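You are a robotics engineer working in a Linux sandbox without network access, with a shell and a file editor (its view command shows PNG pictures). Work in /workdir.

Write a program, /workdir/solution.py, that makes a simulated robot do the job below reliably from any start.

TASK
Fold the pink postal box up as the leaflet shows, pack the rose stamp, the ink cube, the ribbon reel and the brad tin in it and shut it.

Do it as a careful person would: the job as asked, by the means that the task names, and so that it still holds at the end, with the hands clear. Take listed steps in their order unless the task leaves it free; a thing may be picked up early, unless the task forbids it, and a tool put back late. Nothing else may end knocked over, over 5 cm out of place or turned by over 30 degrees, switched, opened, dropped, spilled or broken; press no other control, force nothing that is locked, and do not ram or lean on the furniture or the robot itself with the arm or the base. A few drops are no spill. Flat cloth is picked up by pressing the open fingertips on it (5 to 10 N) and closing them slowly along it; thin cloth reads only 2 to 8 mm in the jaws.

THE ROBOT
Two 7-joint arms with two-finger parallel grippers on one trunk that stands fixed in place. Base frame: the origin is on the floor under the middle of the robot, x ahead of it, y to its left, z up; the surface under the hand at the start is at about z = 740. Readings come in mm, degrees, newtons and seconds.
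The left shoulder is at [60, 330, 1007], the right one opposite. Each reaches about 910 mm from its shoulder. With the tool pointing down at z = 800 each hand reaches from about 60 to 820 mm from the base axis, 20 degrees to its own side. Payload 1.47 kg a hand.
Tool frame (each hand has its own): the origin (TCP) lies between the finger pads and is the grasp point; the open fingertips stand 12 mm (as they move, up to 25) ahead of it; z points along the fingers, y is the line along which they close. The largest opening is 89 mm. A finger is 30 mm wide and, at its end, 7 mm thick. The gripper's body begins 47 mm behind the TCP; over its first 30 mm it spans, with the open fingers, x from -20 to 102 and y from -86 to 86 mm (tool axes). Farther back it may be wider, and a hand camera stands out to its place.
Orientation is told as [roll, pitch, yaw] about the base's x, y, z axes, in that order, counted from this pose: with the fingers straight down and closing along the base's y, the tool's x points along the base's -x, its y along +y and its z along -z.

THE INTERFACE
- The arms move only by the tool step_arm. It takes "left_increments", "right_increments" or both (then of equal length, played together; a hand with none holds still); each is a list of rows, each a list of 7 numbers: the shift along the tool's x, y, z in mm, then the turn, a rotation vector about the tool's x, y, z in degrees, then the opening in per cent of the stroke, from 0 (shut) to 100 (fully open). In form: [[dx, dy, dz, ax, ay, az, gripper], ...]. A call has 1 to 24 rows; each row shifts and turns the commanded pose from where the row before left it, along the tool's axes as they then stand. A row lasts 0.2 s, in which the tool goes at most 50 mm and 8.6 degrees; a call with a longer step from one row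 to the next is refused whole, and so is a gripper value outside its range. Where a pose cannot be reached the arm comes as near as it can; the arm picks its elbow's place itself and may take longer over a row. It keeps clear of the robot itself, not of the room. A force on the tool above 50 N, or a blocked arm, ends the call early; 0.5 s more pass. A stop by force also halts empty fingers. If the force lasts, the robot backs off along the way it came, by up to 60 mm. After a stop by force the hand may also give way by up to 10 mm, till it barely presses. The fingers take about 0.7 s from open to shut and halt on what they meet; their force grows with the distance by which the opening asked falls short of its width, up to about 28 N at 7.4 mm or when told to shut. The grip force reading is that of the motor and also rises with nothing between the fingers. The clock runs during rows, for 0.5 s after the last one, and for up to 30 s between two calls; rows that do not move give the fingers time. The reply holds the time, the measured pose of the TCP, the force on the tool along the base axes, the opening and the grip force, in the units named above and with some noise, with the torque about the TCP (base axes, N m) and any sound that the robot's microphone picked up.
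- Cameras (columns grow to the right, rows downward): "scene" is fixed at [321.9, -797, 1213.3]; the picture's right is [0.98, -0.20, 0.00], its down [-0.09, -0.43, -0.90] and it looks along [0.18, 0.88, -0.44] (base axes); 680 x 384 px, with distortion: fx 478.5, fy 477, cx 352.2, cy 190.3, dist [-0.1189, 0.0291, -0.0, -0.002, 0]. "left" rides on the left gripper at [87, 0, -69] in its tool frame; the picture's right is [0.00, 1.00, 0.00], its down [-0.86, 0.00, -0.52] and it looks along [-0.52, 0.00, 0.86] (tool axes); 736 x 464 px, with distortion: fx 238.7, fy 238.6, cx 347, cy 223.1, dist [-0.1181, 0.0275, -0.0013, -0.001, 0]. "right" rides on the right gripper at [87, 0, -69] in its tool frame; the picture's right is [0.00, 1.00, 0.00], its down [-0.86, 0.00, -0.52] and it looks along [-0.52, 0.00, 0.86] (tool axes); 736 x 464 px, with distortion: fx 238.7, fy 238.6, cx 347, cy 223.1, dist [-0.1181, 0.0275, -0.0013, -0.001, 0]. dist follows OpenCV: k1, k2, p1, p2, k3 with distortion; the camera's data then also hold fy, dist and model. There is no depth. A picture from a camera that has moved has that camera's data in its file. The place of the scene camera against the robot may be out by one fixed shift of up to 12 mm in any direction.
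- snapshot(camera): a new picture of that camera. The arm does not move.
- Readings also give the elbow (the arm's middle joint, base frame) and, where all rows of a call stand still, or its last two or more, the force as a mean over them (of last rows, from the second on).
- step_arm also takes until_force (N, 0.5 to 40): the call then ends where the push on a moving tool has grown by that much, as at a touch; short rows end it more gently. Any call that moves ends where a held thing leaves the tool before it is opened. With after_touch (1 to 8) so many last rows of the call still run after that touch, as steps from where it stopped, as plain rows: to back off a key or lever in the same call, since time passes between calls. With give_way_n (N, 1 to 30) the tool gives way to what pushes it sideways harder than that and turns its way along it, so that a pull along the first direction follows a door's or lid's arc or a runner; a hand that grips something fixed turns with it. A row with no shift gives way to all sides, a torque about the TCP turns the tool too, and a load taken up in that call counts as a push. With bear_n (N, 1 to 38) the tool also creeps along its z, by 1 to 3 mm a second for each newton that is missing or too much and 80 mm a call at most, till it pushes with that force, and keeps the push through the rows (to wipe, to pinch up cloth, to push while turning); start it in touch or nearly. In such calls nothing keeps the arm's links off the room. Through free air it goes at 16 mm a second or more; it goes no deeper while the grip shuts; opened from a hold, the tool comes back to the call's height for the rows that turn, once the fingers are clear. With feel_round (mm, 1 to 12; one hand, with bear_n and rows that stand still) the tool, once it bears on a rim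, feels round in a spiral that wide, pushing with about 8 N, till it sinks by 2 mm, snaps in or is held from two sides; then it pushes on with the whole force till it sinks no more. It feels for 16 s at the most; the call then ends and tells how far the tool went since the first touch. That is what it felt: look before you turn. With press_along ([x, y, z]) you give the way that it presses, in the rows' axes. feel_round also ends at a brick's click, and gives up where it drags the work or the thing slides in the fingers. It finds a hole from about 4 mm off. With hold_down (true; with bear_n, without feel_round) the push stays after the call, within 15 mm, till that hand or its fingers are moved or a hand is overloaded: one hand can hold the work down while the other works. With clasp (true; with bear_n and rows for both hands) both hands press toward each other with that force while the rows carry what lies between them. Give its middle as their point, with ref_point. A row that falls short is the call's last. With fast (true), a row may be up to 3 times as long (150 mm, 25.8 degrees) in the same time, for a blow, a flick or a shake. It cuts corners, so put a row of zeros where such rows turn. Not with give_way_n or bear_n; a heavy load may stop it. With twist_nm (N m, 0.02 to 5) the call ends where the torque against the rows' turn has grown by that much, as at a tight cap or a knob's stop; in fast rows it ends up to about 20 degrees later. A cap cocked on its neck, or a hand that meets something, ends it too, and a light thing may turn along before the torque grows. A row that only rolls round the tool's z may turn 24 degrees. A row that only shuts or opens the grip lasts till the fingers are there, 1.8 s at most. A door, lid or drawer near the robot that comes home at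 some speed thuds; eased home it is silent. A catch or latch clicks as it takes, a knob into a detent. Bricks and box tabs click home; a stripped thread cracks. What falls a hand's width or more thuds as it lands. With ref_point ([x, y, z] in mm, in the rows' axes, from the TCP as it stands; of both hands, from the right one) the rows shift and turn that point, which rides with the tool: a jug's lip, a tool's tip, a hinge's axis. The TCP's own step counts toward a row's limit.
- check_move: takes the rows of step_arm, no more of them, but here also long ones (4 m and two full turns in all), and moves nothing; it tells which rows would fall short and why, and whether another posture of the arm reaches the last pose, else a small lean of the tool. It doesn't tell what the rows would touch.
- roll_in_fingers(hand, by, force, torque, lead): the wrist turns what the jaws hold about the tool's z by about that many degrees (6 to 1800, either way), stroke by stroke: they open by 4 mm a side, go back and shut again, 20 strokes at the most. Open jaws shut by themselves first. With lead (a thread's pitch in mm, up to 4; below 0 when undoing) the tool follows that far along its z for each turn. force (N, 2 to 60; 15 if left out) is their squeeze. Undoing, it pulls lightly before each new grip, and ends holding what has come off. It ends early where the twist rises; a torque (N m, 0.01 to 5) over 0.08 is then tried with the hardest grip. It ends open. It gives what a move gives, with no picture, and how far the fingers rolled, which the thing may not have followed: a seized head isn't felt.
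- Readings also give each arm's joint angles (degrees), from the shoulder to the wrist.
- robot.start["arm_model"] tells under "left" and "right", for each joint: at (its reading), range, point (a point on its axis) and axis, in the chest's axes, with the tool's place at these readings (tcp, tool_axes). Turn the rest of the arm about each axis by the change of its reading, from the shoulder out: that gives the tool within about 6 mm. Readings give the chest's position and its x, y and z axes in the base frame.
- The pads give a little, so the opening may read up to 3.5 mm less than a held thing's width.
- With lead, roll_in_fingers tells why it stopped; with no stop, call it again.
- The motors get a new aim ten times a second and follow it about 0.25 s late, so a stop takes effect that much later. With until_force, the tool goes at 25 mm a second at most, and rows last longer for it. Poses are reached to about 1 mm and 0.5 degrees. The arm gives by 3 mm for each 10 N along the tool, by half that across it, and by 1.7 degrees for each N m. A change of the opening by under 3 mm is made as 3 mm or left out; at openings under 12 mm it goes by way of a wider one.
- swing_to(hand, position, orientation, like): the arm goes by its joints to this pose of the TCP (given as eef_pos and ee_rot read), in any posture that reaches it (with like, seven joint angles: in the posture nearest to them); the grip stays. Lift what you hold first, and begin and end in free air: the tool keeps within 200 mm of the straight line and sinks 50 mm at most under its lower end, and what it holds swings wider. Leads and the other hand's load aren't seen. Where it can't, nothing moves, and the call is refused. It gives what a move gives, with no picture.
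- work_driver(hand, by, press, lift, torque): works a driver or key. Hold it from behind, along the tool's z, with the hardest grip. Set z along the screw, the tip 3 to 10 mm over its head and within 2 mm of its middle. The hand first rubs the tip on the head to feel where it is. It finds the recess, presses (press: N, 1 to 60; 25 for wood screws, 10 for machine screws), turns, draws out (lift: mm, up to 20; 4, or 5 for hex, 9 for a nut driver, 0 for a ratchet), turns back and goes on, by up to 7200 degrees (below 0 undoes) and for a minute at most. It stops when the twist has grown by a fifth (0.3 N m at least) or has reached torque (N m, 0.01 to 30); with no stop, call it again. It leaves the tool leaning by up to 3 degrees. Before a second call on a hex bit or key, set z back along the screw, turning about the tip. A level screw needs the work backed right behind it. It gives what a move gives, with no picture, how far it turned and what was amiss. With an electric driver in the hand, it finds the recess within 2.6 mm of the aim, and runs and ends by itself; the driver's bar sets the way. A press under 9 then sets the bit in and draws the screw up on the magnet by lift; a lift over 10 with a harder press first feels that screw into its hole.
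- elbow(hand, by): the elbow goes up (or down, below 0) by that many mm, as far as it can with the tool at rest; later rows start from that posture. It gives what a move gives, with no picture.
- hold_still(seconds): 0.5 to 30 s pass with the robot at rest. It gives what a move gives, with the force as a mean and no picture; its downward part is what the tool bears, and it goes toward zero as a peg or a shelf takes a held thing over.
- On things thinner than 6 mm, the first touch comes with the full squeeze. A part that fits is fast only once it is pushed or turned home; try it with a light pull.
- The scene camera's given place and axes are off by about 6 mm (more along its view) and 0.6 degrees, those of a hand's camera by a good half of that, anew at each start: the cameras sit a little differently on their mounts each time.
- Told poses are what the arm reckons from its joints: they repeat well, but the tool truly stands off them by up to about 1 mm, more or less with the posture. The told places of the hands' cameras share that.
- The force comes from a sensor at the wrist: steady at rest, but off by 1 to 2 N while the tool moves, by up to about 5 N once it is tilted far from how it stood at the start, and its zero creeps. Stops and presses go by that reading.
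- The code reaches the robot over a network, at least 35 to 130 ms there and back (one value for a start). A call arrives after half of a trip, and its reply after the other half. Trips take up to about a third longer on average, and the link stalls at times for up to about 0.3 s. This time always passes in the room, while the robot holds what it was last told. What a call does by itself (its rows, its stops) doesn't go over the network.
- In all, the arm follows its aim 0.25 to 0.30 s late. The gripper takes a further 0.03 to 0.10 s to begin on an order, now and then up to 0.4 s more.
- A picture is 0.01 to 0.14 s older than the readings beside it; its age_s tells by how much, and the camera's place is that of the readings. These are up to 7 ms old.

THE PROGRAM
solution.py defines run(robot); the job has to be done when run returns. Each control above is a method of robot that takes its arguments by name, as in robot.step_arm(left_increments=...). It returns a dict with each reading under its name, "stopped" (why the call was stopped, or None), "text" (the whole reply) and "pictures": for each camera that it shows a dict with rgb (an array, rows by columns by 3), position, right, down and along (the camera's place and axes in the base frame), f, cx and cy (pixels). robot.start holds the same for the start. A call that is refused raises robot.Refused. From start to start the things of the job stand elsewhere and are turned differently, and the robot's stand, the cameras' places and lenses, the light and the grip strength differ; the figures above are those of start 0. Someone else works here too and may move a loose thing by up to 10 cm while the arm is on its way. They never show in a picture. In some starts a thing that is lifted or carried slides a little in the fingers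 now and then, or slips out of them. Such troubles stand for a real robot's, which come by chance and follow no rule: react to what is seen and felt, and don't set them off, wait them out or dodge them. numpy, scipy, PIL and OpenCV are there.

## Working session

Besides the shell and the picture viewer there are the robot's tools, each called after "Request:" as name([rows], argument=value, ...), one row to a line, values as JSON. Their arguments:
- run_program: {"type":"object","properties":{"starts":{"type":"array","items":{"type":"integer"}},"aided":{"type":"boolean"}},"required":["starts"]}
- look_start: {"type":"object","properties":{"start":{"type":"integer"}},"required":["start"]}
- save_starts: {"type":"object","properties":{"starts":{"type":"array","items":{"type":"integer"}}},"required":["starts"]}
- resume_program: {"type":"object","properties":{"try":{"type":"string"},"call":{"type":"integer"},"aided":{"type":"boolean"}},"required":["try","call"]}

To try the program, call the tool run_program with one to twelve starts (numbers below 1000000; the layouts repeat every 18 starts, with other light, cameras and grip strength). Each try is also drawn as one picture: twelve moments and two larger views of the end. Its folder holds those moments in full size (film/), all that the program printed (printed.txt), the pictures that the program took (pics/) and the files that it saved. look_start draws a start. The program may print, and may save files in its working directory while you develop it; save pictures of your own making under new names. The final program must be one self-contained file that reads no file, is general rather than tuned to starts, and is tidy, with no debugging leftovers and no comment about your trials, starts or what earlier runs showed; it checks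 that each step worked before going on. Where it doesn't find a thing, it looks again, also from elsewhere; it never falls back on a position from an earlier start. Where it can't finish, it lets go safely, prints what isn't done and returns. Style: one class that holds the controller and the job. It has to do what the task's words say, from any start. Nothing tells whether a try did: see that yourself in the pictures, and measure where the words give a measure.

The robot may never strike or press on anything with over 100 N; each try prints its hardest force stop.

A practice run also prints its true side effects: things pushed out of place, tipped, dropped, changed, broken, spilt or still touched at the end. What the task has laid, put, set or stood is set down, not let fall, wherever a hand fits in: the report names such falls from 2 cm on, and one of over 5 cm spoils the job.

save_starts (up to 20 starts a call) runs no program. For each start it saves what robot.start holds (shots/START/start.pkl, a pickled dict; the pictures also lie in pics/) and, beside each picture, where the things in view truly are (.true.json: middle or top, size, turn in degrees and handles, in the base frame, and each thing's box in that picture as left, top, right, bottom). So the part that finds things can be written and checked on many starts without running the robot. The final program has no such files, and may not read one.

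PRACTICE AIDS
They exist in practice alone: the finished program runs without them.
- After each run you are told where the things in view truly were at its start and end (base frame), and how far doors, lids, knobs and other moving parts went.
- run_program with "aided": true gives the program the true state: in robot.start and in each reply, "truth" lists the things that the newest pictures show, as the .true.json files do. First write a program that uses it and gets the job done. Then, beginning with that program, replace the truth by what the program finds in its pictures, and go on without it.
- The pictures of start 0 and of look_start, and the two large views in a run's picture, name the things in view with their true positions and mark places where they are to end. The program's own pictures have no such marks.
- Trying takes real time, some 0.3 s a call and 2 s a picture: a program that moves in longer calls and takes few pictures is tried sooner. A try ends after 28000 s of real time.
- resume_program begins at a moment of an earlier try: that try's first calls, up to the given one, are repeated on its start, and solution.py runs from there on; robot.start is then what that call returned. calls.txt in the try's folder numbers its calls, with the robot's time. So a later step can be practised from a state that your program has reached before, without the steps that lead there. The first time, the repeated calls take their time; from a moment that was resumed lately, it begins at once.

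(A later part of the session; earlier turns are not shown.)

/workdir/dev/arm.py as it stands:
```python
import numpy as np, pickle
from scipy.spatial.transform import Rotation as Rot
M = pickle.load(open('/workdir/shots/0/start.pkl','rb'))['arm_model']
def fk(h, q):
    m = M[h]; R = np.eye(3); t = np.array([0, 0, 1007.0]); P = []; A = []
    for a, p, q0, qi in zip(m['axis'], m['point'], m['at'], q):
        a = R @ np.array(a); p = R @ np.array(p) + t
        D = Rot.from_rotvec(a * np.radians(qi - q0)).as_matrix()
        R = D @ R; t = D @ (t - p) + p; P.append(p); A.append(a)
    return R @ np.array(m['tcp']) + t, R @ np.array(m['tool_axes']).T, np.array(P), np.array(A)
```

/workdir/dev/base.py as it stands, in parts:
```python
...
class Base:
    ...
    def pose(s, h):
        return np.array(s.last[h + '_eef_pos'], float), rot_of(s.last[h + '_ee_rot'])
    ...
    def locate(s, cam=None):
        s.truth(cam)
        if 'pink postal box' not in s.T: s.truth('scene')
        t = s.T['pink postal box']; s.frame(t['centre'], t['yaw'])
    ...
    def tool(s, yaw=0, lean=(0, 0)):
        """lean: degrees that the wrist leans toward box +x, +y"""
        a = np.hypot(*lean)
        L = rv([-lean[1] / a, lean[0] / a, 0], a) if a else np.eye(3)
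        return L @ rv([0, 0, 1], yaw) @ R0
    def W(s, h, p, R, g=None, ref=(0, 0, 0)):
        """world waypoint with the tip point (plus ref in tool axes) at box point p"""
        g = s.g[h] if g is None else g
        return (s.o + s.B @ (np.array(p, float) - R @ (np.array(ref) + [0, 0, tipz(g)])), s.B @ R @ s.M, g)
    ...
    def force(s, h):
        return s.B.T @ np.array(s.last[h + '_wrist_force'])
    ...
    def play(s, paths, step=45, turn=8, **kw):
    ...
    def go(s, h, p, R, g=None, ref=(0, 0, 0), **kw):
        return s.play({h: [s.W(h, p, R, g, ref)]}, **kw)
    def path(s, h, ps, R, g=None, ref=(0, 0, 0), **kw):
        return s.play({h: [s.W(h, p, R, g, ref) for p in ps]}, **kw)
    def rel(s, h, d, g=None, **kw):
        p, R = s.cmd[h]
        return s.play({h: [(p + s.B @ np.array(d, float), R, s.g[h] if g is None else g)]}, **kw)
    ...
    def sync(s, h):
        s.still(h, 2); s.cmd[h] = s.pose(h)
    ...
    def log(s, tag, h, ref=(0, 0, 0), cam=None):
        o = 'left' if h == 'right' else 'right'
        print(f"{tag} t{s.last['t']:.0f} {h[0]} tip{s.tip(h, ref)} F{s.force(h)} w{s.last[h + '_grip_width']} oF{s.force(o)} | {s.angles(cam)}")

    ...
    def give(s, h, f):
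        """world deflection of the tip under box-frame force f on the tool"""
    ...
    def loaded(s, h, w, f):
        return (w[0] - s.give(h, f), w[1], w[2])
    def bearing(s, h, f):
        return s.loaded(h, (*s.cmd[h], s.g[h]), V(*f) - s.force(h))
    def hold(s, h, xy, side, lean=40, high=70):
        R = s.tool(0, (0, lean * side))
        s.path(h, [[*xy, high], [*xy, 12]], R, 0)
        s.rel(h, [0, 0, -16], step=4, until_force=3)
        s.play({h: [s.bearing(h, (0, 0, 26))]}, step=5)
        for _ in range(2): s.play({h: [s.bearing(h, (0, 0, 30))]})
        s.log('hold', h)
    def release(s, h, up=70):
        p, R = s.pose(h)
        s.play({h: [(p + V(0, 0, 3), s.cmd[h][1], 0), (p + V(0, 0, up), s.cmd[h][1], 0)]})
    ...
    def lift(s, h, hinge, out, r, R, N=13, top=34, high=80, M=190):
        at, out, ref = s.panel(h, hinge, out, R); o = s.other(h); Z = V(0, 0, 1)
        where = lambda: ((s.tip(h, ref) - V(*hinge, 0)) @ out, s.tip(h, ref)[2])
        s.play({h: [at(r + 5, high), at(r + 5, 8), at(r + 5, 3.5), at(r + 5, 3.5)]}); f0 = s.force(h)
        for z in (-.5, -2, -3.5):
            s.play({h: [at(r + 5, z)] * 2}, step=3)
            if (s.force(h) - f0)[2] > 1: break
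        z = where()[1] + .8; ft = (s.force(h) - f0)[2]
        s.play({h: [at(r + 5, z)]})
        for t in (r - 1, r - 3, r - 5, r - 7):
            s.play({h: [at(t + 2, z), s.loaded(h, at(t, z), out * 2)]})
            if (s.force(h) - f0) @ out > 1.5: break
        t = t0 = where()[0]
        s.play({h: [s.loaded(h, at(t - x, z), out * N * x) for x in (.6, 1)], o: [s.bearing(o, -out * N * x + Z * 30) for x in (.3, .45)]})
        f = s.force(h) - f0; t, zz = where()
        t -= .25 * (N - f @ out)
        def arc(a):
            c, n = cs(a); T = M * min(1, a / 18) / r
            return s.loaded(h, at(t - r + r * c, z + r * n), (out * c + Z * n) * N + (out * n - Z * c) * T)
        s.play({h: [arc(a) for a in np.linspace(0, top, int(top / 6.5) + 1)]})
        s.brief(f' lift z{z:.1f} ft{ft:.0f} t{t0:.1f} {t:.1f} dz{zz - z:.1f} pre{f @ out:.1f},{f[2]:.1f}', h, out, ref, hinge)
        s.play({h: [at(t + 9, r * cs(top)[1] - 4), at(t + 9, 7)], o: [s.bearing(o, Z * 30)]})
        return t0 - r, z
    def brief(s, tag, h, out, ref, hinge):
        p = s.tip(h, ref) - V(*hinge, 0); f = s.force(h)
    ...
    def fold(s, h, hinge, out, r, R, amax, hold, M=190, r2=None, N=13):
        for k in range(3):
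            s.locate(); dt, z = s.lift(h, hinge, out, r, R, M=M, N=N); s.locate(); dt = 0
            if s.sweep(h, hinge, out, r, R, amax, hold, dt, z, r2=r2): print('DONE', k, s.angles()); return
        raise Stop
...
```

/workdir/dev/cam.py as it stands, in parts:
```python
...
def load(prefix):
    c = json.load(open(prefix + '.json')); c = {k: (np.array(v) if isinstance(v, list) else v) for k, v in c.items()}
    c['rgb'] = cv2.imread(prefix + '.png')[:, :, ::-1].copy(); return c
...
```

View /workdir/start0/pics/000_scene.png

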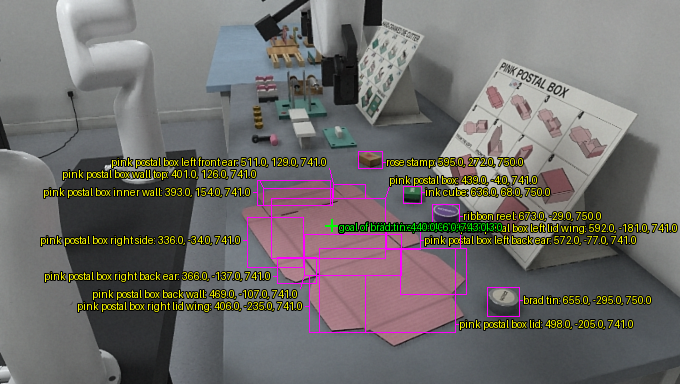

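View /workdir/pics/top.png

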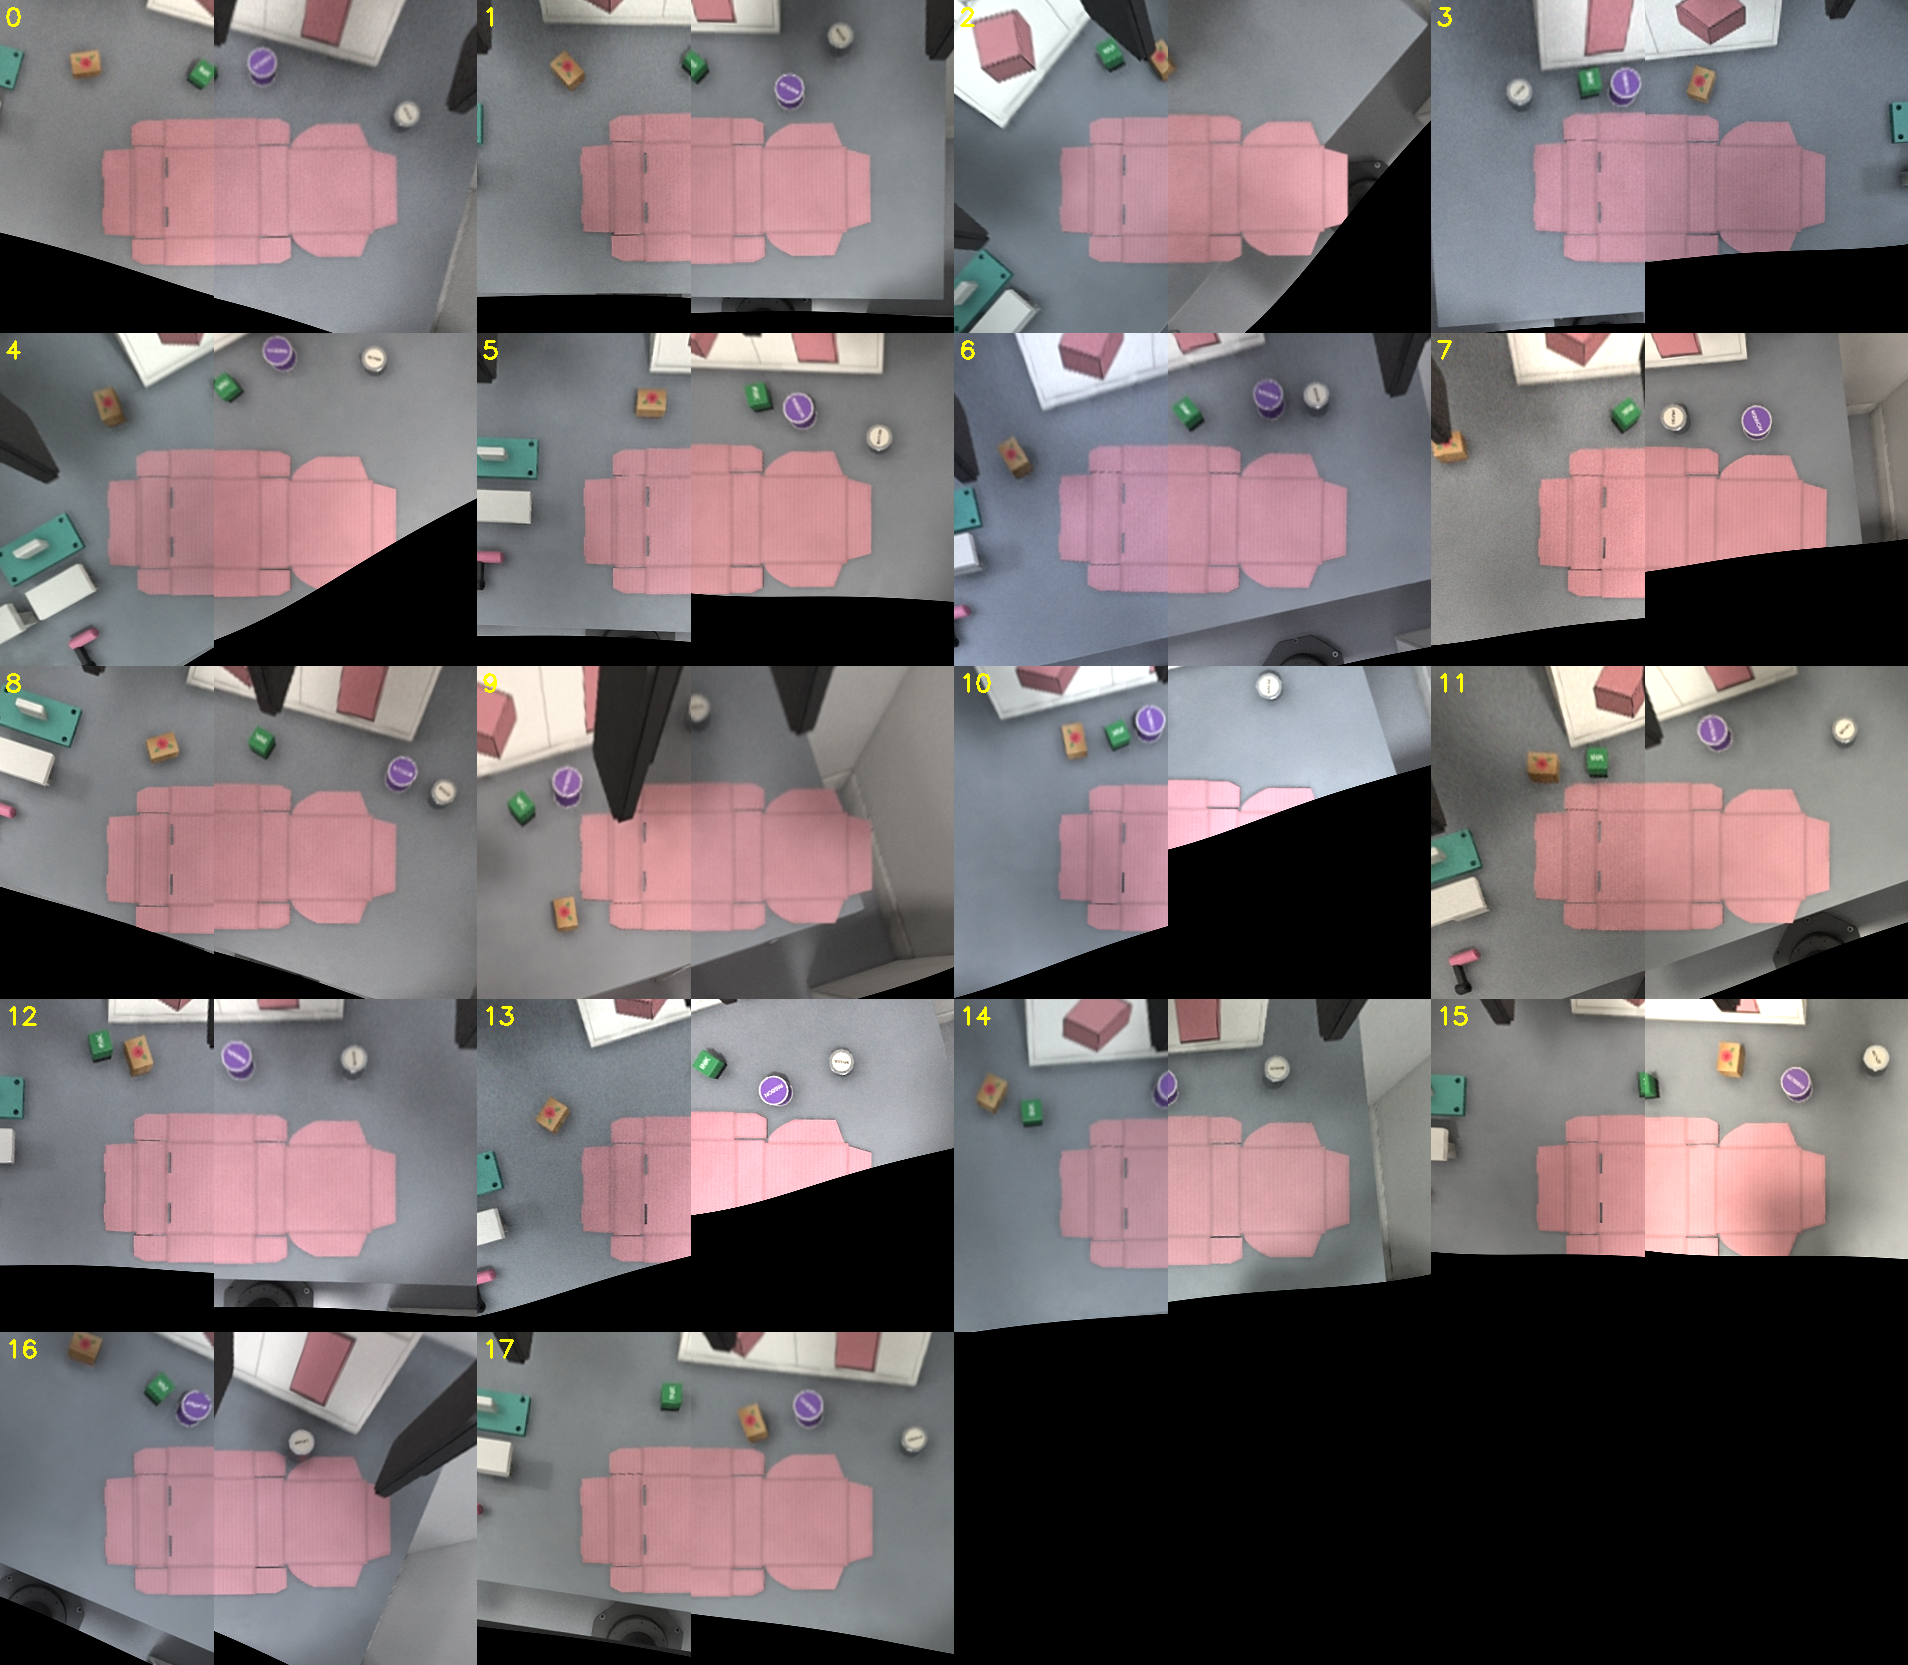

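View /workdir/pics/leaf2.png

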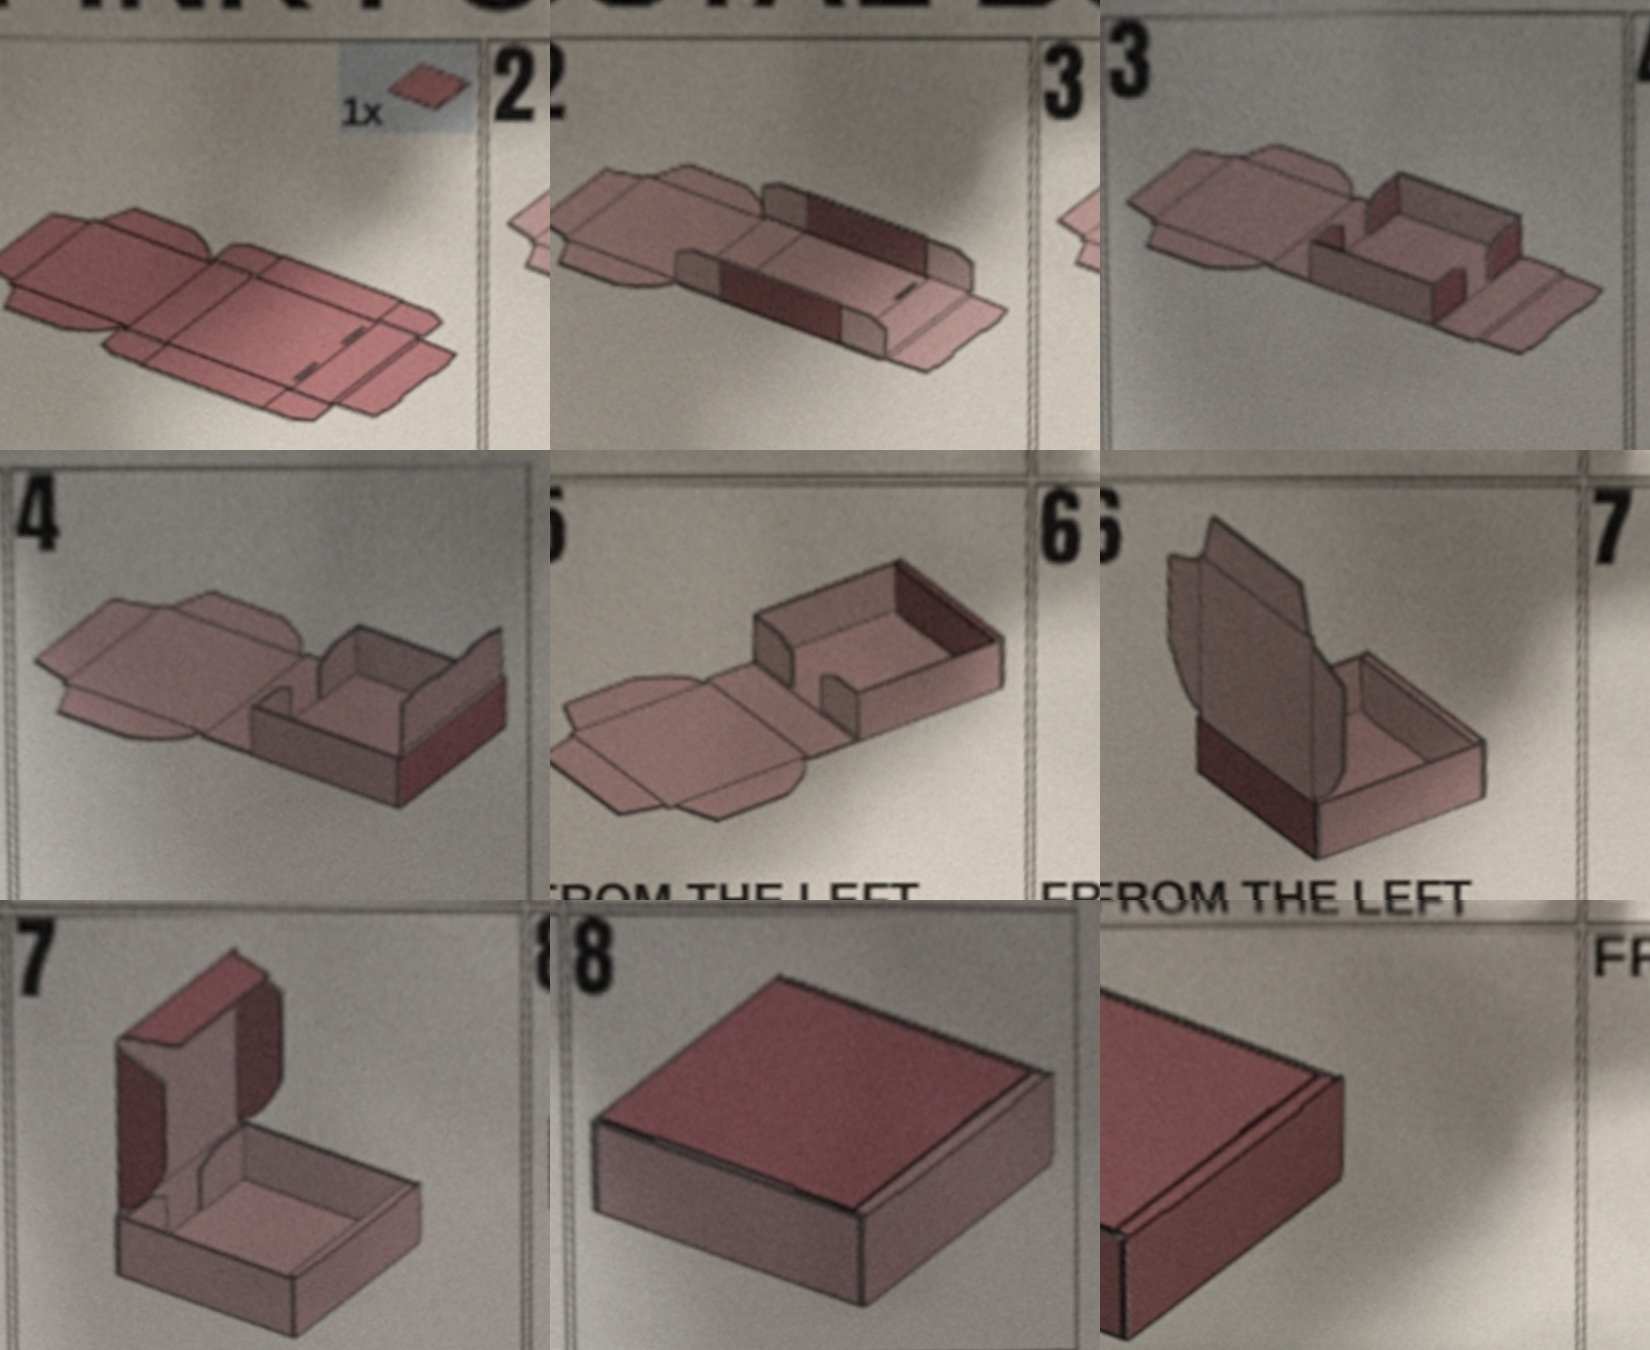

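View /workdir/runs/037_start17/film.png

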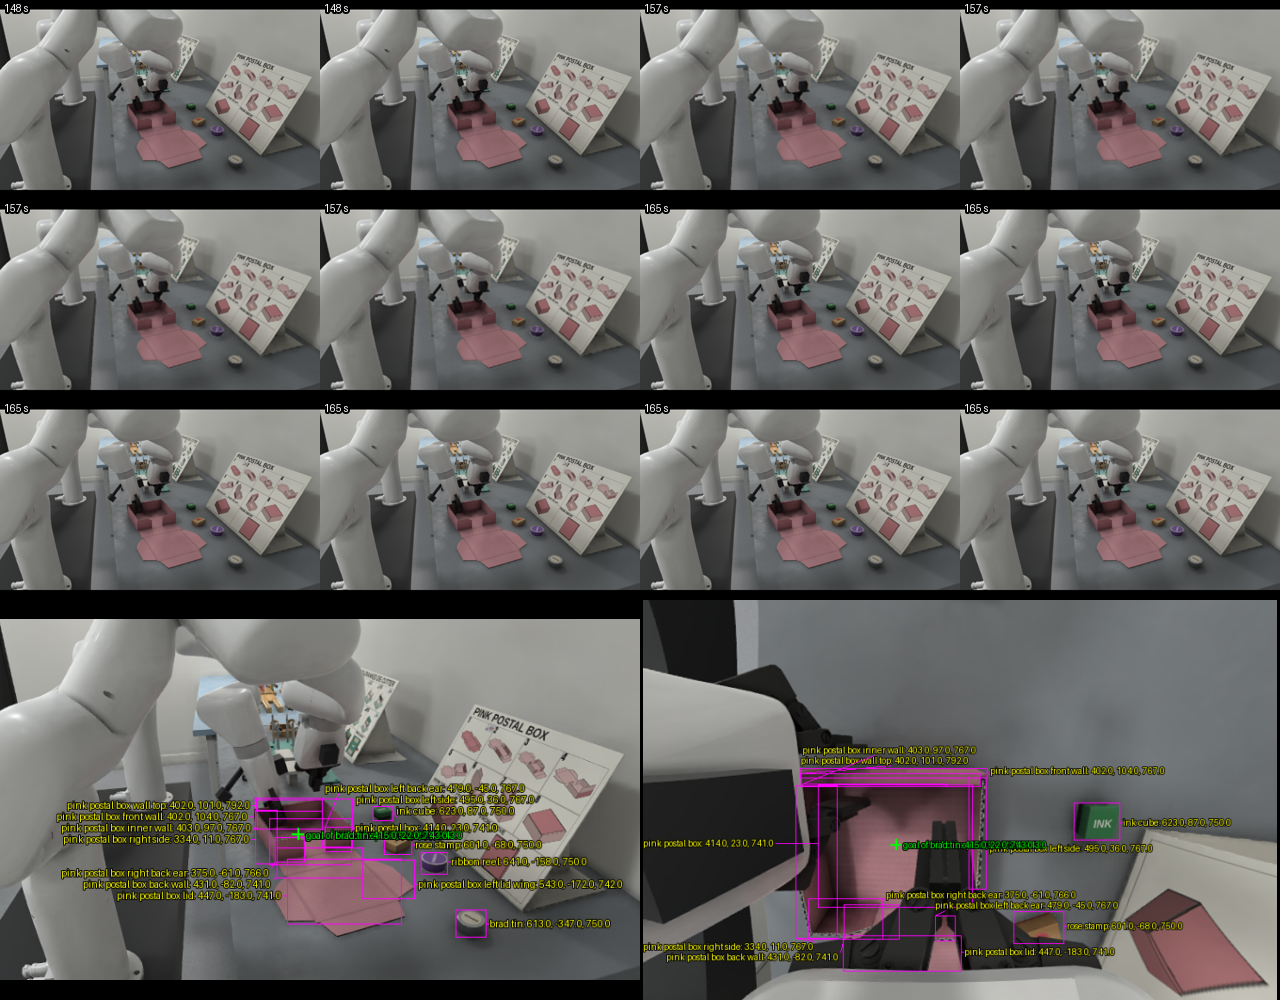

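```bash
cd /workdir && python - <<'E'
import re
s=open('dev/base.py').read()
s=s.replace("""        z = where()[1] + .8; ft""","""        z = where()[1] + .5; ft""")
s=s.replace("""        s.play({h: [s.loaded(h, at(t - x, z), out * N * x) for x in (.6, 1)], o:""","""        def low(w, f):
            d = -s.give(h, f); d[2] *= .55 if d[2] > 0 else .9
            return (w[0] + d, *w[1:])
        s.play({h: [low(at(t - x, z), out * N * x) for x in (.6, 1)], o:""")
s=s.replace("""for a in np.linspace(0, top, int(top / 6.5) + 1)]})""","""for a in np.linspace(0, top, int(top / 6.5) + 1)[1:]]})""")
s=s.replace("""            s.play({h: [at(t + 2, z), s.loaded(h, at(t, z), out * 2)]})""","""            s.play({h: [at(t + 2, z), at(t - 1, z)]})""")
open('dev/base.py','w').write(s)
E
cat > dev/e.py <<'E'
def job(b, robot, F, K):
    b.mute = ['ear', 'front', 'inner', 'top', 'side']; b.pad = True
    R = lambda sx: b.tool(-270, (4 * sx, 0))
    b.rel(F, [0, 0, 90])
    b.play({K: [b.W(K, [0, -100, 150], b.tool(-90), 0), b.W(K, [60, -260, 130], b.tool(-90), 100)]})
    b.play({K: [b.W(K, [60, -260, 130], b.tool(a), 100) for a in (-180, -270)], F: [b.W(F, [0, -60, 120], b.tool(0, (0, 30)), 0)]}, turn=8)
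    b.hold(F, (0, -165), 1, lean=32, high=100)
    for sx in (1, -1):
        b.locate(K)
        b.go(K, [90 * sx, -245, 90], R(sx))
        b.fold(K, (77 * sx, -240), (sx, 0), 43, R(sx), 160, 3, M=150, r2=32, N=9)
    b.pad = False
    b.go(K, [-30, -330, 100], b.tool(-270), 0); b.go(K, [0, -340, 100], b.tool(-180), 0)
    b.locate(K)
    b.fold(K, (0, -285.5), (0, -1), 42.5, b.tool(-180), 170, 5, M=170, r2=30, N=12)
    b.release(F, 100)
    b.log('END', K, cam='all')
E
cat dev/base.py dev/e.py > solution.py; cat dev/mock.py | head -30
```

```text
"""runs solution.py against ideal kinematics with random forces: catches coding errors only"""
import sys, json, pickle, glob, runpy, io, contextlib, os, numpy as np
from scipy.spatial.transform import Rotation as Rot
R0 = np.diag([-1., 1, -1])
class Robot:
    class Refused(Exception): pass
    def __init__(s, n):
        s.start = pickle.load(open(f'/workdir/shots/{n}/start.pkl', 'rb'))
        T = {t['name']: t for f in glob.glob(f'/workdir/shots/{n}/pics/*.true.json') for t in json.load(open(f))['things']}
        s.start['truth'] = list(T.values()); s.now = dict(s.start); s.calls = 0; s.rng = np.random.default_rng(1)
    def step_arm(s, **k):
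        s.calls += 1; s.now = dict(s.now)
        for h in ('left', 'right'):
            p = np.array(s.now[h + '_eef_pos'], float); R = Rot.from_euler('xyz', s.now[h + '_ee_rot'], degrees=True).as_matrix() @ R0
            rows = k.get(h + '_increments', [])
            assert len(rows) <= 24
            for r in rows:
                assert np.linalg.norm(r[:3]) <= 50.01 * (3 if k.get('fast') else 1) and np.linalg.norm(r[3:6]) <= (24 if np.hypot(r[3], r[4]) < 1e-3 else 8.6) and 0 <= r[6] <= 100, r
                p = p + R @ r[:3]; R = R @ Rot.from_rotvec(r[3:6], degrees=True).as_matrix(); s.now[h + '_grip_width'] = r[6] * .887
            s.now[h + '_eef_pos'] = list(p); s.now[h + '_ee_rot'] = list(Rot.from_matrix(R @ R0).as_euler('xyz', degrees=True))
            s.now[h + '_wrist_force'] = list(s.rng.choice([-6, 6], 3))
        s.now['t'] += .5 + .2 * max(len(k.get(h + '_increments', [])) for h in ('left', 'right')); s.now['stopped'] = None
        return s.now
    def hold_still(s, seconds): s.now['t'] += seconds; return s.now
    def snapshot(s, camera): return s.now
r = Robot(int(sys.argv[1]) if len(sys.argv) > 1 else 0)
os.chdir('/tmp')
with contextlib.redirect_stdout(io.StringIO()) as o: runpy.run_path('/workdir/solution.py')['run'](r)
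print('mock ok', r.calls, 'calls', round(r.now['t']), 's; last:', o.getvalue().splitlines()[-1][:60])
```

Request:
resume_program(try="037_start17", call=85, aided=true)

```text
start 17: the program ran to its end; ended at 242 s after 53 calls; force stops 0; side effects: kit box lid is still touched; picture: runs/044_start17/film.png
truly, at the start (base frame, mm): pink postal box middle [414.0, 24.0, 741.0], turned -171.0 degrees; rose stamp middle [601.0, -68.0, 750.0], turned 28.0 degrees; pink postal box inside top [415.0, 23.0, 743.0], turned -171.0 degrees; ink cube middle [623.0, 87.0, 750.0], turned 8.0 degrees; ribbon reel middle [641.0, -158.0, 750.0], turned 55.0 degrees; brad tin middle [613.0, -347.0, 750.0], turned 116.0 degrees; pink postal box lid flap middle [464.0, -278.0, 741.0], turned to 0.0 degrees (shut 90.0, open 0.0); pink postal box lid middle [448.0, -182.0, 741.0], turned to 0.0 degrees (shut 90.0, open 0.0); pink postal box right lid wing middle [353.0, -201.0, 741.0], turned to 0.0 degrees (shut 90.0, open 0.0); pink postal box front wall middle [397.0, 130.0, 741.0], turned to -0.0 degrees (shut 90.0, open 0.0); pink postal box wall top middle [393.0, 159.0, 741.0], turned to -0.0 degrees (shut 90.0, open 0.0); pink postal box inner wall middle [388.0, 187.0, 741.0], turned to -0.0 degrees (shut 90.0, open 0.0); pink postal box left lid wing middle [544.0, -170.0, 741.0], turned to 0.0 degrees (shut 90.0, open 0.0); pink postal box right front ear middle [292.0, 113.0, 741.0], turned to -0.0 degrees (shut 90.0, open 0.0); pink postal box back wall middle [432.0, -82.0, 741.0], turned to -0.0 degrees (shut 90.0, open 0.0); pink postal box left front ear middle [503.0, 148.0, 741.0], turned to -0.0 degrees (shut 90.0, open 0.0)
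truly, at the end (base frame, mm): pink postal box middle [415.0, 24.0, 742.0], turned -172.0 degrees; rose stamp middle [601.0, -68.0, 750.0], turned 28.0 degrees; pink postal box inside top [415.0, 22.0, 743.0], turned -172.0 degrees; ink cube middle [623.0, 87.0, 750.0], turned 8.0 degrees; ribbon reel middle [641.0, -158.0, 750.0], turned 55.0 degrees; brad tin middle [613.0, -347.0, 750.0], turned 116.0 degrees; pink postal box back wall middle [430.0, -82.0, 741.0], turned to -0.1 degrees (shut 90.0, open 0.0); pink postal box lid middle [444.0, -183.0, 741.0], turned to 0.2 degrees (shut 90.0, open 0.0); pink postal box right lid wing middle [349.0, -200.0, 742.0], turned to 0.3 degrees (shut 90.0, open 0.0); pink postal box right back ear middle [374.0, -60.0, 766.0], turned to 90.9 degrees (shut 90.0, open 0.0); pink postal box left back ear middle [478.0, -46.0, 767.0], turned to 90.5 degrees (shut 90.0, open 0.0); pink postal box left lid wing middle [520.0, -176.0, 761.0], turned to 92.9 degrees (shut 90.0, open 0.0); pink postal box lid flap middle [458.0, -280.0, 741.0], turned to 0.0 degrees (shut 90.0, open 0.0); pink postal box right side middle [335.0, 13.0, 767.0], turned to 91.4 degrees (shut 90.0, open 0.0); pink postal box left side middle [496.0, 35.0, 767.0], turned to 89.7 degrees (shut 90.0, open 0.0); pink postal box inner wall middle [404.0, 98.0, 767.0], turned to 86.5 degrees (shut 90.0, open 0.0)
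truly, parts that move: pink postal box lid flap turns from 90 (shut) to 0 (open) degrees: 0 at the start, 0 to 0 on the way, 0 at the end; pink postal box lid turns from 90 (shut) to 0 (open) degrees: 0 at the start, 0 to 0.2 on the way, 0.2 at the end; pink postal box right lid wing turns from 90 (shut) to 0 (open) degrees: 0 at the start, 0 to 0.4 on the way, 0.3 at the end; pink postal box front wall turns from 90 (shut) to 0 (open) degrees: -0 at the start, -0 to 89.5 on the way, 89.5 at the end; pink postal box wall top turns from 90 (shut) to 0 (open) degrees: -0 at the start, -0 to 92.9 on the way, 92.9 at the end; pink postal box inner wall turns from 90 (shut) to 0 (open) degrees: -0 at the start, -0 to 86.5 on the way, 86.5 at the end; pink postal box left lid wing turns from 90 (shut) to 0 (open) degrees: 0 at the start, 0 to 162.8 on the way, 92.9 at the end; pink postal box right front ear turns from 90 (shut) to 0 (open) degrees: -0 at the start, -0 to -0 on the way, -0 at the end
hold t180 l tip[  -0.6 -164.1    3.3] F[ 0.8 -1.9 29. ] w0.0 oF[-0.1  0.3  0.1] |  box 415,23,742 -171 t0
 lift z1.5 ft2 t42.1 41.4 dz1.3 pre9.4,-0.2 t188 p33.1,25.1 F8.5,0.6 | llw=34 box 415,24,742 -172 t0
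 rest t189 p54.5,6.9 F-0.1,0.0 | llw=12 box 415,24,742 -172 t0
 half t192 p28.0,27.0 F5.8,2.1 | llw=50 box 415,24,742 -172 t0
 held t198 p-31.6,12.7 F2.4,2.8 | llw=163 box 415,24,742 -172 t0
DONE 0 llw=93 box 415,24,742 -172 t0
 lift z0.9 ft9 t41.0 31.1 dz2.5 pre0.5,2.3 t211 p17.4,27.4 F0.3,0.3 | llw=93 box 415,24,742 -172 t0
 rest t212 p39.5,8.5 F0.1,0.5 | llw=93 box 415,24,742 -172 t0
 half t216 p23.4,27.3 F0.2,0.3 | llw=93 box 415,24,742 -172 t0
 lift z0.2 ft8 t41.8 32.8 dz2.6 pre1.9,4.3 t225 p19.9,26.2 F0.1,0.4 | llw=93 box 415,24,742 -172 t0
 rest t226 p41.4,8.0 F0.2,0.6 | llw=93 box 415,24,742 -172 t0
 half t228 p23.8,26.5 F0.2,0.2 | llw=93 box 415,24,742 -172 t0
 lift z0.8 ft9 t42.0 32.7 dz2.2 pre0.2,1.2 t238 p19.3,26.9 F0.0,0.4 | llw=93 box 415,24,742 -172 t0
 rest t239 p41.4,8.2 F0.2,0.5 | llw=93 box 415,24,742 -172 t0
 half t241 p23.6,27.5 F0.3,0.5 | llw=93 box 415,24,742 -172 t0
stopped t242 l tip[  -0.9 -164.5    3.2] F[ 0.8  0.1 29.6] w0.0 oF[-0.4  0.4  0.4] | llw=93 box 415,24,742 -172 t0
stopped t242 r tip[ -83.1 -240.3   57.4] F[-0.4  0.4  0.4] w89.0 oF[ 0.8  0.1 29.6] | llw=93 box 415,24,742 -172 t0
```

```bash
cd /workdir && cat > dev/rec.py <<'E'
import pickle,sys,numpy as np
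from scipy.spatial.transform import Rotation as Rot
sys.path.insert(0,'/workdir/dev')
from arm import fk
np.set_printoptions(suppress=True,precision=1,linewidth=200)
rec=pickle.load(open(sys.argv[1]+'/rec.pkl','rb'))
for i,(h,c,p,f,m,q) in enumerate(rec):
    if h!=sys.argv[2]: continue
    t,R,P,A=fk(h,q); tip=t+R[:,2]*24
    J=np.cross(A,tip-P); k=np.array([1700,1100,760,850,420,600,600])*1e3
    d=(J.T/k@J+.14*np.eye(3))@np.array(f)
    print(i,'cmd',c[0],'err',p[0]-c[0],'model',d,'rot',Rot.from_matrix(p[1]@c[1].T).as_rotvec(degrees=True),'F',np.array(f),'M',m)
E
python dev/rec.py runs/044_start17 right | cut -c1-220
```

```text
1 cmd [ 513.9 -224.4  882.2] err [ 0.3 -0.1 -0.9] model [-0.1  0.2 -0. ] rot [0.4 0.1 0.1] F [-0.2  0.3  0. ] M [-0.05, -0.04, 0.0]
2 cmd [ 513.9 -224.4  882.2] err [ 0.1 -0.2 -0.2] model [-0.1  0.4 -0.1] rot [-0.1 -0.3  0. ] F [-0.1  0.7 -0.2] M [-0.1, -0.03, -0.01]
8 cmd [ 543.1 -204.8  842.2] err [-0.2  0.4  0.9] model [0.1 0.3 0.1] rot [0.1 0.1 0. ] F [0.2 0.5 0.1] M [-0.06, 0.0, 0.01]
9 cmd [ 533.1 -201.3  758.8] err [0.1 0.5 0. ] model [0.  0.4 0.2] rot [ 0.1  0.  -0. ] F [0.  0.5 0.3] M [-0.06, -0.01, 0.01]
10 cmd [ 533.1 -201.3  754.8] err [-0.1  0.4  1.3] model [0.5 0.4 1. ] rot [ 0.  -0.2 -0. ] F [-0.4  0.1  2.8] M [-0.06, -0.15, -0.01]
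11 cmd [ 533.1 -201.3  756.8] err [-0.6  0.3 -0.4] model [0.1 0.  0.4] rot [ 0.  -0.1 -0. ] F [-0.4 -0.2  1.3] M [-0.02, -0.07, -0.01]
12 cmd [ 526.2 -202.4  756.8] err [1.1 0.2 1.2] model [1.9 1.3 1. ] rot [ 0.1 -0.2  0.1] F [ 3.4  2.2 -0.4] M [-0.05, -0.04, 0.04]
13 cmd [ 521.  -202.8  754.5] err [5.3 0.3 2.9] model [5.7 0.8 2.7] rot [ 0.2 -0.8 -0.1] F [9.3 1.8 0.1] M [-0.01, -0.13, -0.02]
15 cmd [ 513.1 -204.2  777.3] err [5.2 0.2 2.5] model [5.  0.8 2.5] rot [ 0.2 -0.8 -0.1] F [8.3 1.8 0.6] M [-0.03, -0.18, -0.02]
16 cmd [ 535.5 -200.9  762.3] err [ 0.1  0.1 -0.1] model [-0.1  0.3 -0. ] rot [0.1 0.1 0. ] F [-0.2  0.4  0. ] M [-0.05, -0.04, 0.01]
18 cmd [ 505.6 -205.4  778.8] err [ 3.9 -1.7  2.9] model [ 4.2 -0.8  2.2] rot [ 0.1 -0.7 -0.3] F [ 6.  -1.   2.1] M [-0.02, -0.18, -0.06]
19 cmd [ 448.5 -214.   765.2] err [ 2.1 -0.1  2.7] model [ 2.6 -0.   1.6] rot [ 0.1 -0.6 -0.1] F [ 3.  -0.3  3.1] M [-0.07, -0.23, -0.03]
20 cmd [ 502.2 -206.1  830.3] err [ 0.2 -0.1  1.2] model [-0.1  0.4 -0. ] rot [ 0.1 -0.1 -0. ] F [-0.2  0.6  0. ] M [-0.09, -0.02, 0.01]
21 cmd [ 359.1 -231.3  842.2] err [0.6 0.7 0.4] model [0.1 0.1 0.2] rot [ 0.1  0.  -0. ] F [0.  0.2 0.4] M [-0.03, 0.0, 0.01]
22 cmd [ 367.6 -225.   758.8] err [0.4 0.8 0.7] model [-0.1  0.1 -0. ] rot [-0.1  0.2 -0.1] F [-0.3  0.2  0.2] M [-0.03, -0.05, 0.01]
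23 cmd [ 367.6 -225.   754.8] err [0.4 0.5 1.1] model [-0.1  0.1  0.1] rot [-0.2  0.2 -0.1] F [-0.3  0.3  0.5] M [-0.05, -0.05, 0.0]
24 cmd [ 367.6 -225.   753.3] err [0.8 0.6 1.6] model [-0.1 -0.6  1.5] rot [-0.3  1.  -0. ] F [-3.3 -2.2  9.6] M [-0.12, 0.44, 0.07]
25 cmd [ 367.6 -225.   756.2] err [0.6 0.6 0.9] model [0.1 0.3 0.1] rot [-0.1  0.3 -0. ] F [0.  0.7 0.3] M [-0.08, -0.01, 0.0]
26 cmd [ 374.5 -224.   756.2] err [0.1 0.8 0.5] model [-0.9  0.4  0.6] rot [-0.3  0.7 -0. ] F [-3.5  0.5  5.5] M [-0.1, 0.23, -0.03]
27 cmd [ 381.1 -223.   757.3] err [1.1 0.6 1.1] model [0.1 0.1 0.5] rot [-0.2  0.4 -0.1] F [-0.8  0.1  2.5] M [-0.07, 0.08, 0.01]
29 cmd [ 396.9 -220.8  781.8] err [1.  0.4 0.7] model [-0.1  0.1  0. ] rot [-0.1  0.2 -0.1] F [-0.3  0.2  0.3] M [-0.04, -0.05, 0.0]
30 cmd [ 375.4 -223.9  762.3] err [0.6 0.2 1.3] model [0.  0.4 0.1] rot [-0.2  0.2 -0.1] F [-0.2  0.8  0.5] M [-0.1, -0.03, 0.01]
32 cmd [ 391.2 -221.5  781.3] err [0.7 0.5 1. ] model [-0.1  0.2  0.1] rot [-0.2  0.3 -0.1] F [-0.3  0.4  0.3] M [-0.06, -0.04, 0.0]
33 cmd [ 364.6 -225.4  808.3] err [0.4 0.3 0.4] model [-0.   0.3  0.1] rot [ 0.1 -0.4 -0.1] F [-0.3  0.6  0.4] M [-0.09, -0.03, 0.0]
34 cmd [ 367.6 -225.   758.8] err [-0.1  0.   0.8] model [0.  0.2 0.1] rot [-0.1  0.2 -0.1] F [-0.1  0.3  0.4] M [-0.03, -0.02, 0.0]
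35 cmd [ 367.6 -225.   754.8] err [0.4 0.2 0.7] model [0.2 0.2 0.2] rot [-0.1  0.1 -0. ] F [0.1 0.3 0.7] M [-0.05, 0.0, 0.01]
36 cmd [ 367.6 -225.   753.3] err [0.1 0.1 1. ] model [0.4 0.1 1.5] rot [-0.2  0.9 -0. ] F [-2.1 -1.1  8.5] M [-0.13, 0.4, 0.03]
37 cmd [ 367.6 -225.   755.5] err [-0.3  1.1  1.1] model [-0.   0.5  0.1] rot [-0.   0.2  0.1] F [-0.3  1.   0.4] M [-0.09, -0.04, 0.0]
38 cmd [ 374.5 -224.   755.5] err [-0.7  0.1  0.5] model [-0.6  0.2  0.4] rot [-0.2  0.5 -0.1] F [-2.1  0.1  3.2] M [-0.09, 0.09, 0.0]
39 cmd [ 380.1 -222.7  756.6] err [0.8 0.1 1.1] model [-0.2  0.3  0.8] rot [-0.2  0.5 -0. ] F [-2.   0.   4.7] M [-0.08, 0.18, -0.01]
41 cmd [ 395.1 -220.7  781.1] err [0.3 0.  0.3] model [0.  0.3 0.1] rot [-0.1  0.1 -0. ] F [-0.2  0.5  0.4] M [-0.07, -0.03, 0.0]
42 cmd [ 373.7 -224.2  762.3] err [ 0.5 -0.   0.9] model [0.  0.1 0.1] rot [-0.   0.1 -0.1] F [-0.2  0.2  0.6] M [-0.03, -0.04, 0.0]
44 cmd [ 391.2 -221.4  781.3] err [0.3 0.3 0.4] model [-0.1  0.2  0. ] rot [-0.   0.1 -0.1] F [-0.3  0.5  0.2] M [-0.08, -0.04, 0.0]
45 cmd [ 364.6 -225.4  808.3] err [ 0.3 -0.1  0.7] model [-0.   0.1  0.1] rot [ 0.  -0.2 -0.1] F [-0.2  0.3  0.3] M [-0.04, -0.02, 0.01]
46 cmd [ 367.6 -225.   758.8] err [0.  0.7 1.1] model [0.  0.2 0.1] rot [-0.1  0.2  0.1] F [-0.2  0.4  0.5] M [-0.05, -0.03, 0.01]
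47 cmd [ 367.6 -225.   754.8] err [0.6 0.3 0.8] model [0.2 0.3 0.3] rot [-0.1  0.2  0.1] F [-0.1  0.5  1. ] M [-0.06, 0.0, 0.01]
48 cmd [ 367.6 -225.   753.3] err [0.2 0.2 1.5] model [0.2 0.2 1.6] rot [-0.2  1.   0.1] F [-2.8 -0.8  9.4] M [-0.11, 0.42, 0.04]
49 cmd [ 367.6 -225.   756.1] err [0.4 0.2 0.6] model [0.  0.3 0.1] rot [-0.1  0.2  0.1] F [-0.2  0.7  0.5] M [-0.1, -0.03, 0.0]
50 cmd [ 374.5 -224.   756.1] err [-0.9  0.   0.6] model [-1.4 -0.1 -0.4] rot [-0.1  0.3  0.1] F [-2.5  0.3  0.3] M [-0.05, -0.01, 0.01]
51 cmd [ 380.  -222.7  757.2] err [0.5 0.2 0.8] model [0.2 0.4 0.4] rot [-0.2  0.3  0.1] F [-0.4  0.6  1.7] M [-0.07, 0.03, -0.02]
53 cmd [ 395.2 -220.7  781.7] err [0.7 0.2 0.5] model [0.1 0.3 0.1] rot [-0.1 -0.  -0. ] F [-0.1  0.5  0.4] M [-0.07, -0.01, 0.0]
54 cmd [ 373.8 -224.1  762.3] err [0.3 0.1 1.1] model [0.  0.1 0.1] rot [-0.1  0.1 -0. ] F [-0.2  0.2  0.5] M [-0.03, -0.03, 0.0]
56 cmd [ 391.2 -221.4  781.3] err [ 0.6 -0.3  1.5] model [-0.   0.2  0.1] rot [-0.1 -0.  -0. ] F [-0.3  0.3  0.5] M [-0.04, -0.04, 0.01]
57 cmd [ 364.6 -225.4  808.3] err [ 0.7 -0.2  1.3] model [-0.1  0.1  0.1] rot [-0.1 -0.  -0. ] F [-0.4  0.3  0.4] M [-0.04, -0.05, 0.02]
```

```bash
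cd /workdir && python - <<'E'
s=open('dev/base.py').read()
a=s.index("        s.play({h: [at(r + 5, high)"); b=s.index("        f = s.force(h) - f0; t, zz = where()")
s=s[:a]+'''        s.play({h: [at(r + 5, high), at(r + 5, 8), at(r + 5, 3.5), at(r + 5, 3.5)]}); f0 = s.force(h)
        bias = where()[1] - 3.5
        for z in (.3, -.9, -2.1, -3.3):
            s.play({h: [at(r + 5, z - bias)] * 2}, step=3)
            if (s.force(h) - f0)[2] > 1.5: break
        ft = (s.force(h) - f0)[2]; z = where()[1] + .35 + .03 * ft
        s.play({h: [at(r + 5, z - bias), at(r + 3, z - bias)]})
        for t in (r, r - 2, r - 4, r - 6):
            bias += .7 * (where()[1] - z)
            s.play({h: [at(t + 1, z - bias), at(t - 1, z - bias)]})
            if (s.force(h) - f0) @ out > 1.5: break
        t = t0 = where()[0]; z1 = where()[1]; z -= bias
        def low(w, f):
            d = -s.give(h, f); d[2] *= .6 if d[2] > 0 else .9
            return (w[0] + d, *w[1:])
        s.play({h: [low(at(t - x, z), out * N * x) for x in (.6, 1)], o: [s.bearing(o, -out * N * x + Z * 30) for x in (.3, .45)]})
'''+s[b:]
s=s.replace("z{z:.1f} ft{ft:.0f} t{t0:.1f} {t:.1f} dz{zz - z:.1f}","z{z + bias:.1f} b{bias:.1f} ft{ft:.0f} t{t0:.1f} {t:.1f} dz{z1 - z - bias:.1f},{zz - z - bias:.1f}")
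s=s.replace("        return t0 - r, z\n","        return t0 - r, z + .3\n")
open('dev/base.py','w').write(s)
E
cat > dev/e.py <<'E'
def job(b, robot, F, K):
    b.mute = ['ear', 'front', 'inner', 'top', 'side']; b.pad = True
    R = lambda sx: b.tool(-270, (3 * sx, 0))
    b.release(F, 20); b.sync(F)
    b.hold(F, (0, -165), 1, lean=32, high=20)
    for sx in (-1,):
        b.locate(K)
        b.go(K, [90 * sx, -245, 90], R(sx))
        b.fold(K, (77 * sx, -240), (sx, 0), 43, R(sx), 160, 3, M=150, r2=32, N=9)
    b.pad = False
    b.go(K, [-30, -330, 100], b.tool(-270), 0); b.go(K, [0, -340, 100], b.tool(-180), 0)
    b.locate(K)
    b.fold(K, (0, -285.5), (0, -1), 42.5, b.tool(-180), 170, 5, M=170, r2=30, N=12)
    b.release(F, 100)
    b.log('END', K, cam='all')
E
cat dev/base.py dev/e.py > solution.py; python dev/mock.py 17; tail -3 runs/044_start17/calls.txt
```

```text
mock ok 51 calls 69 s; last: stopped t69 r tip[   0.  -343.    52.5] F[-5.   6.9 -6. ] w0
136 239.1 s step_arm
137 241.4 s step_arm
138 242.4 s step_arm
```

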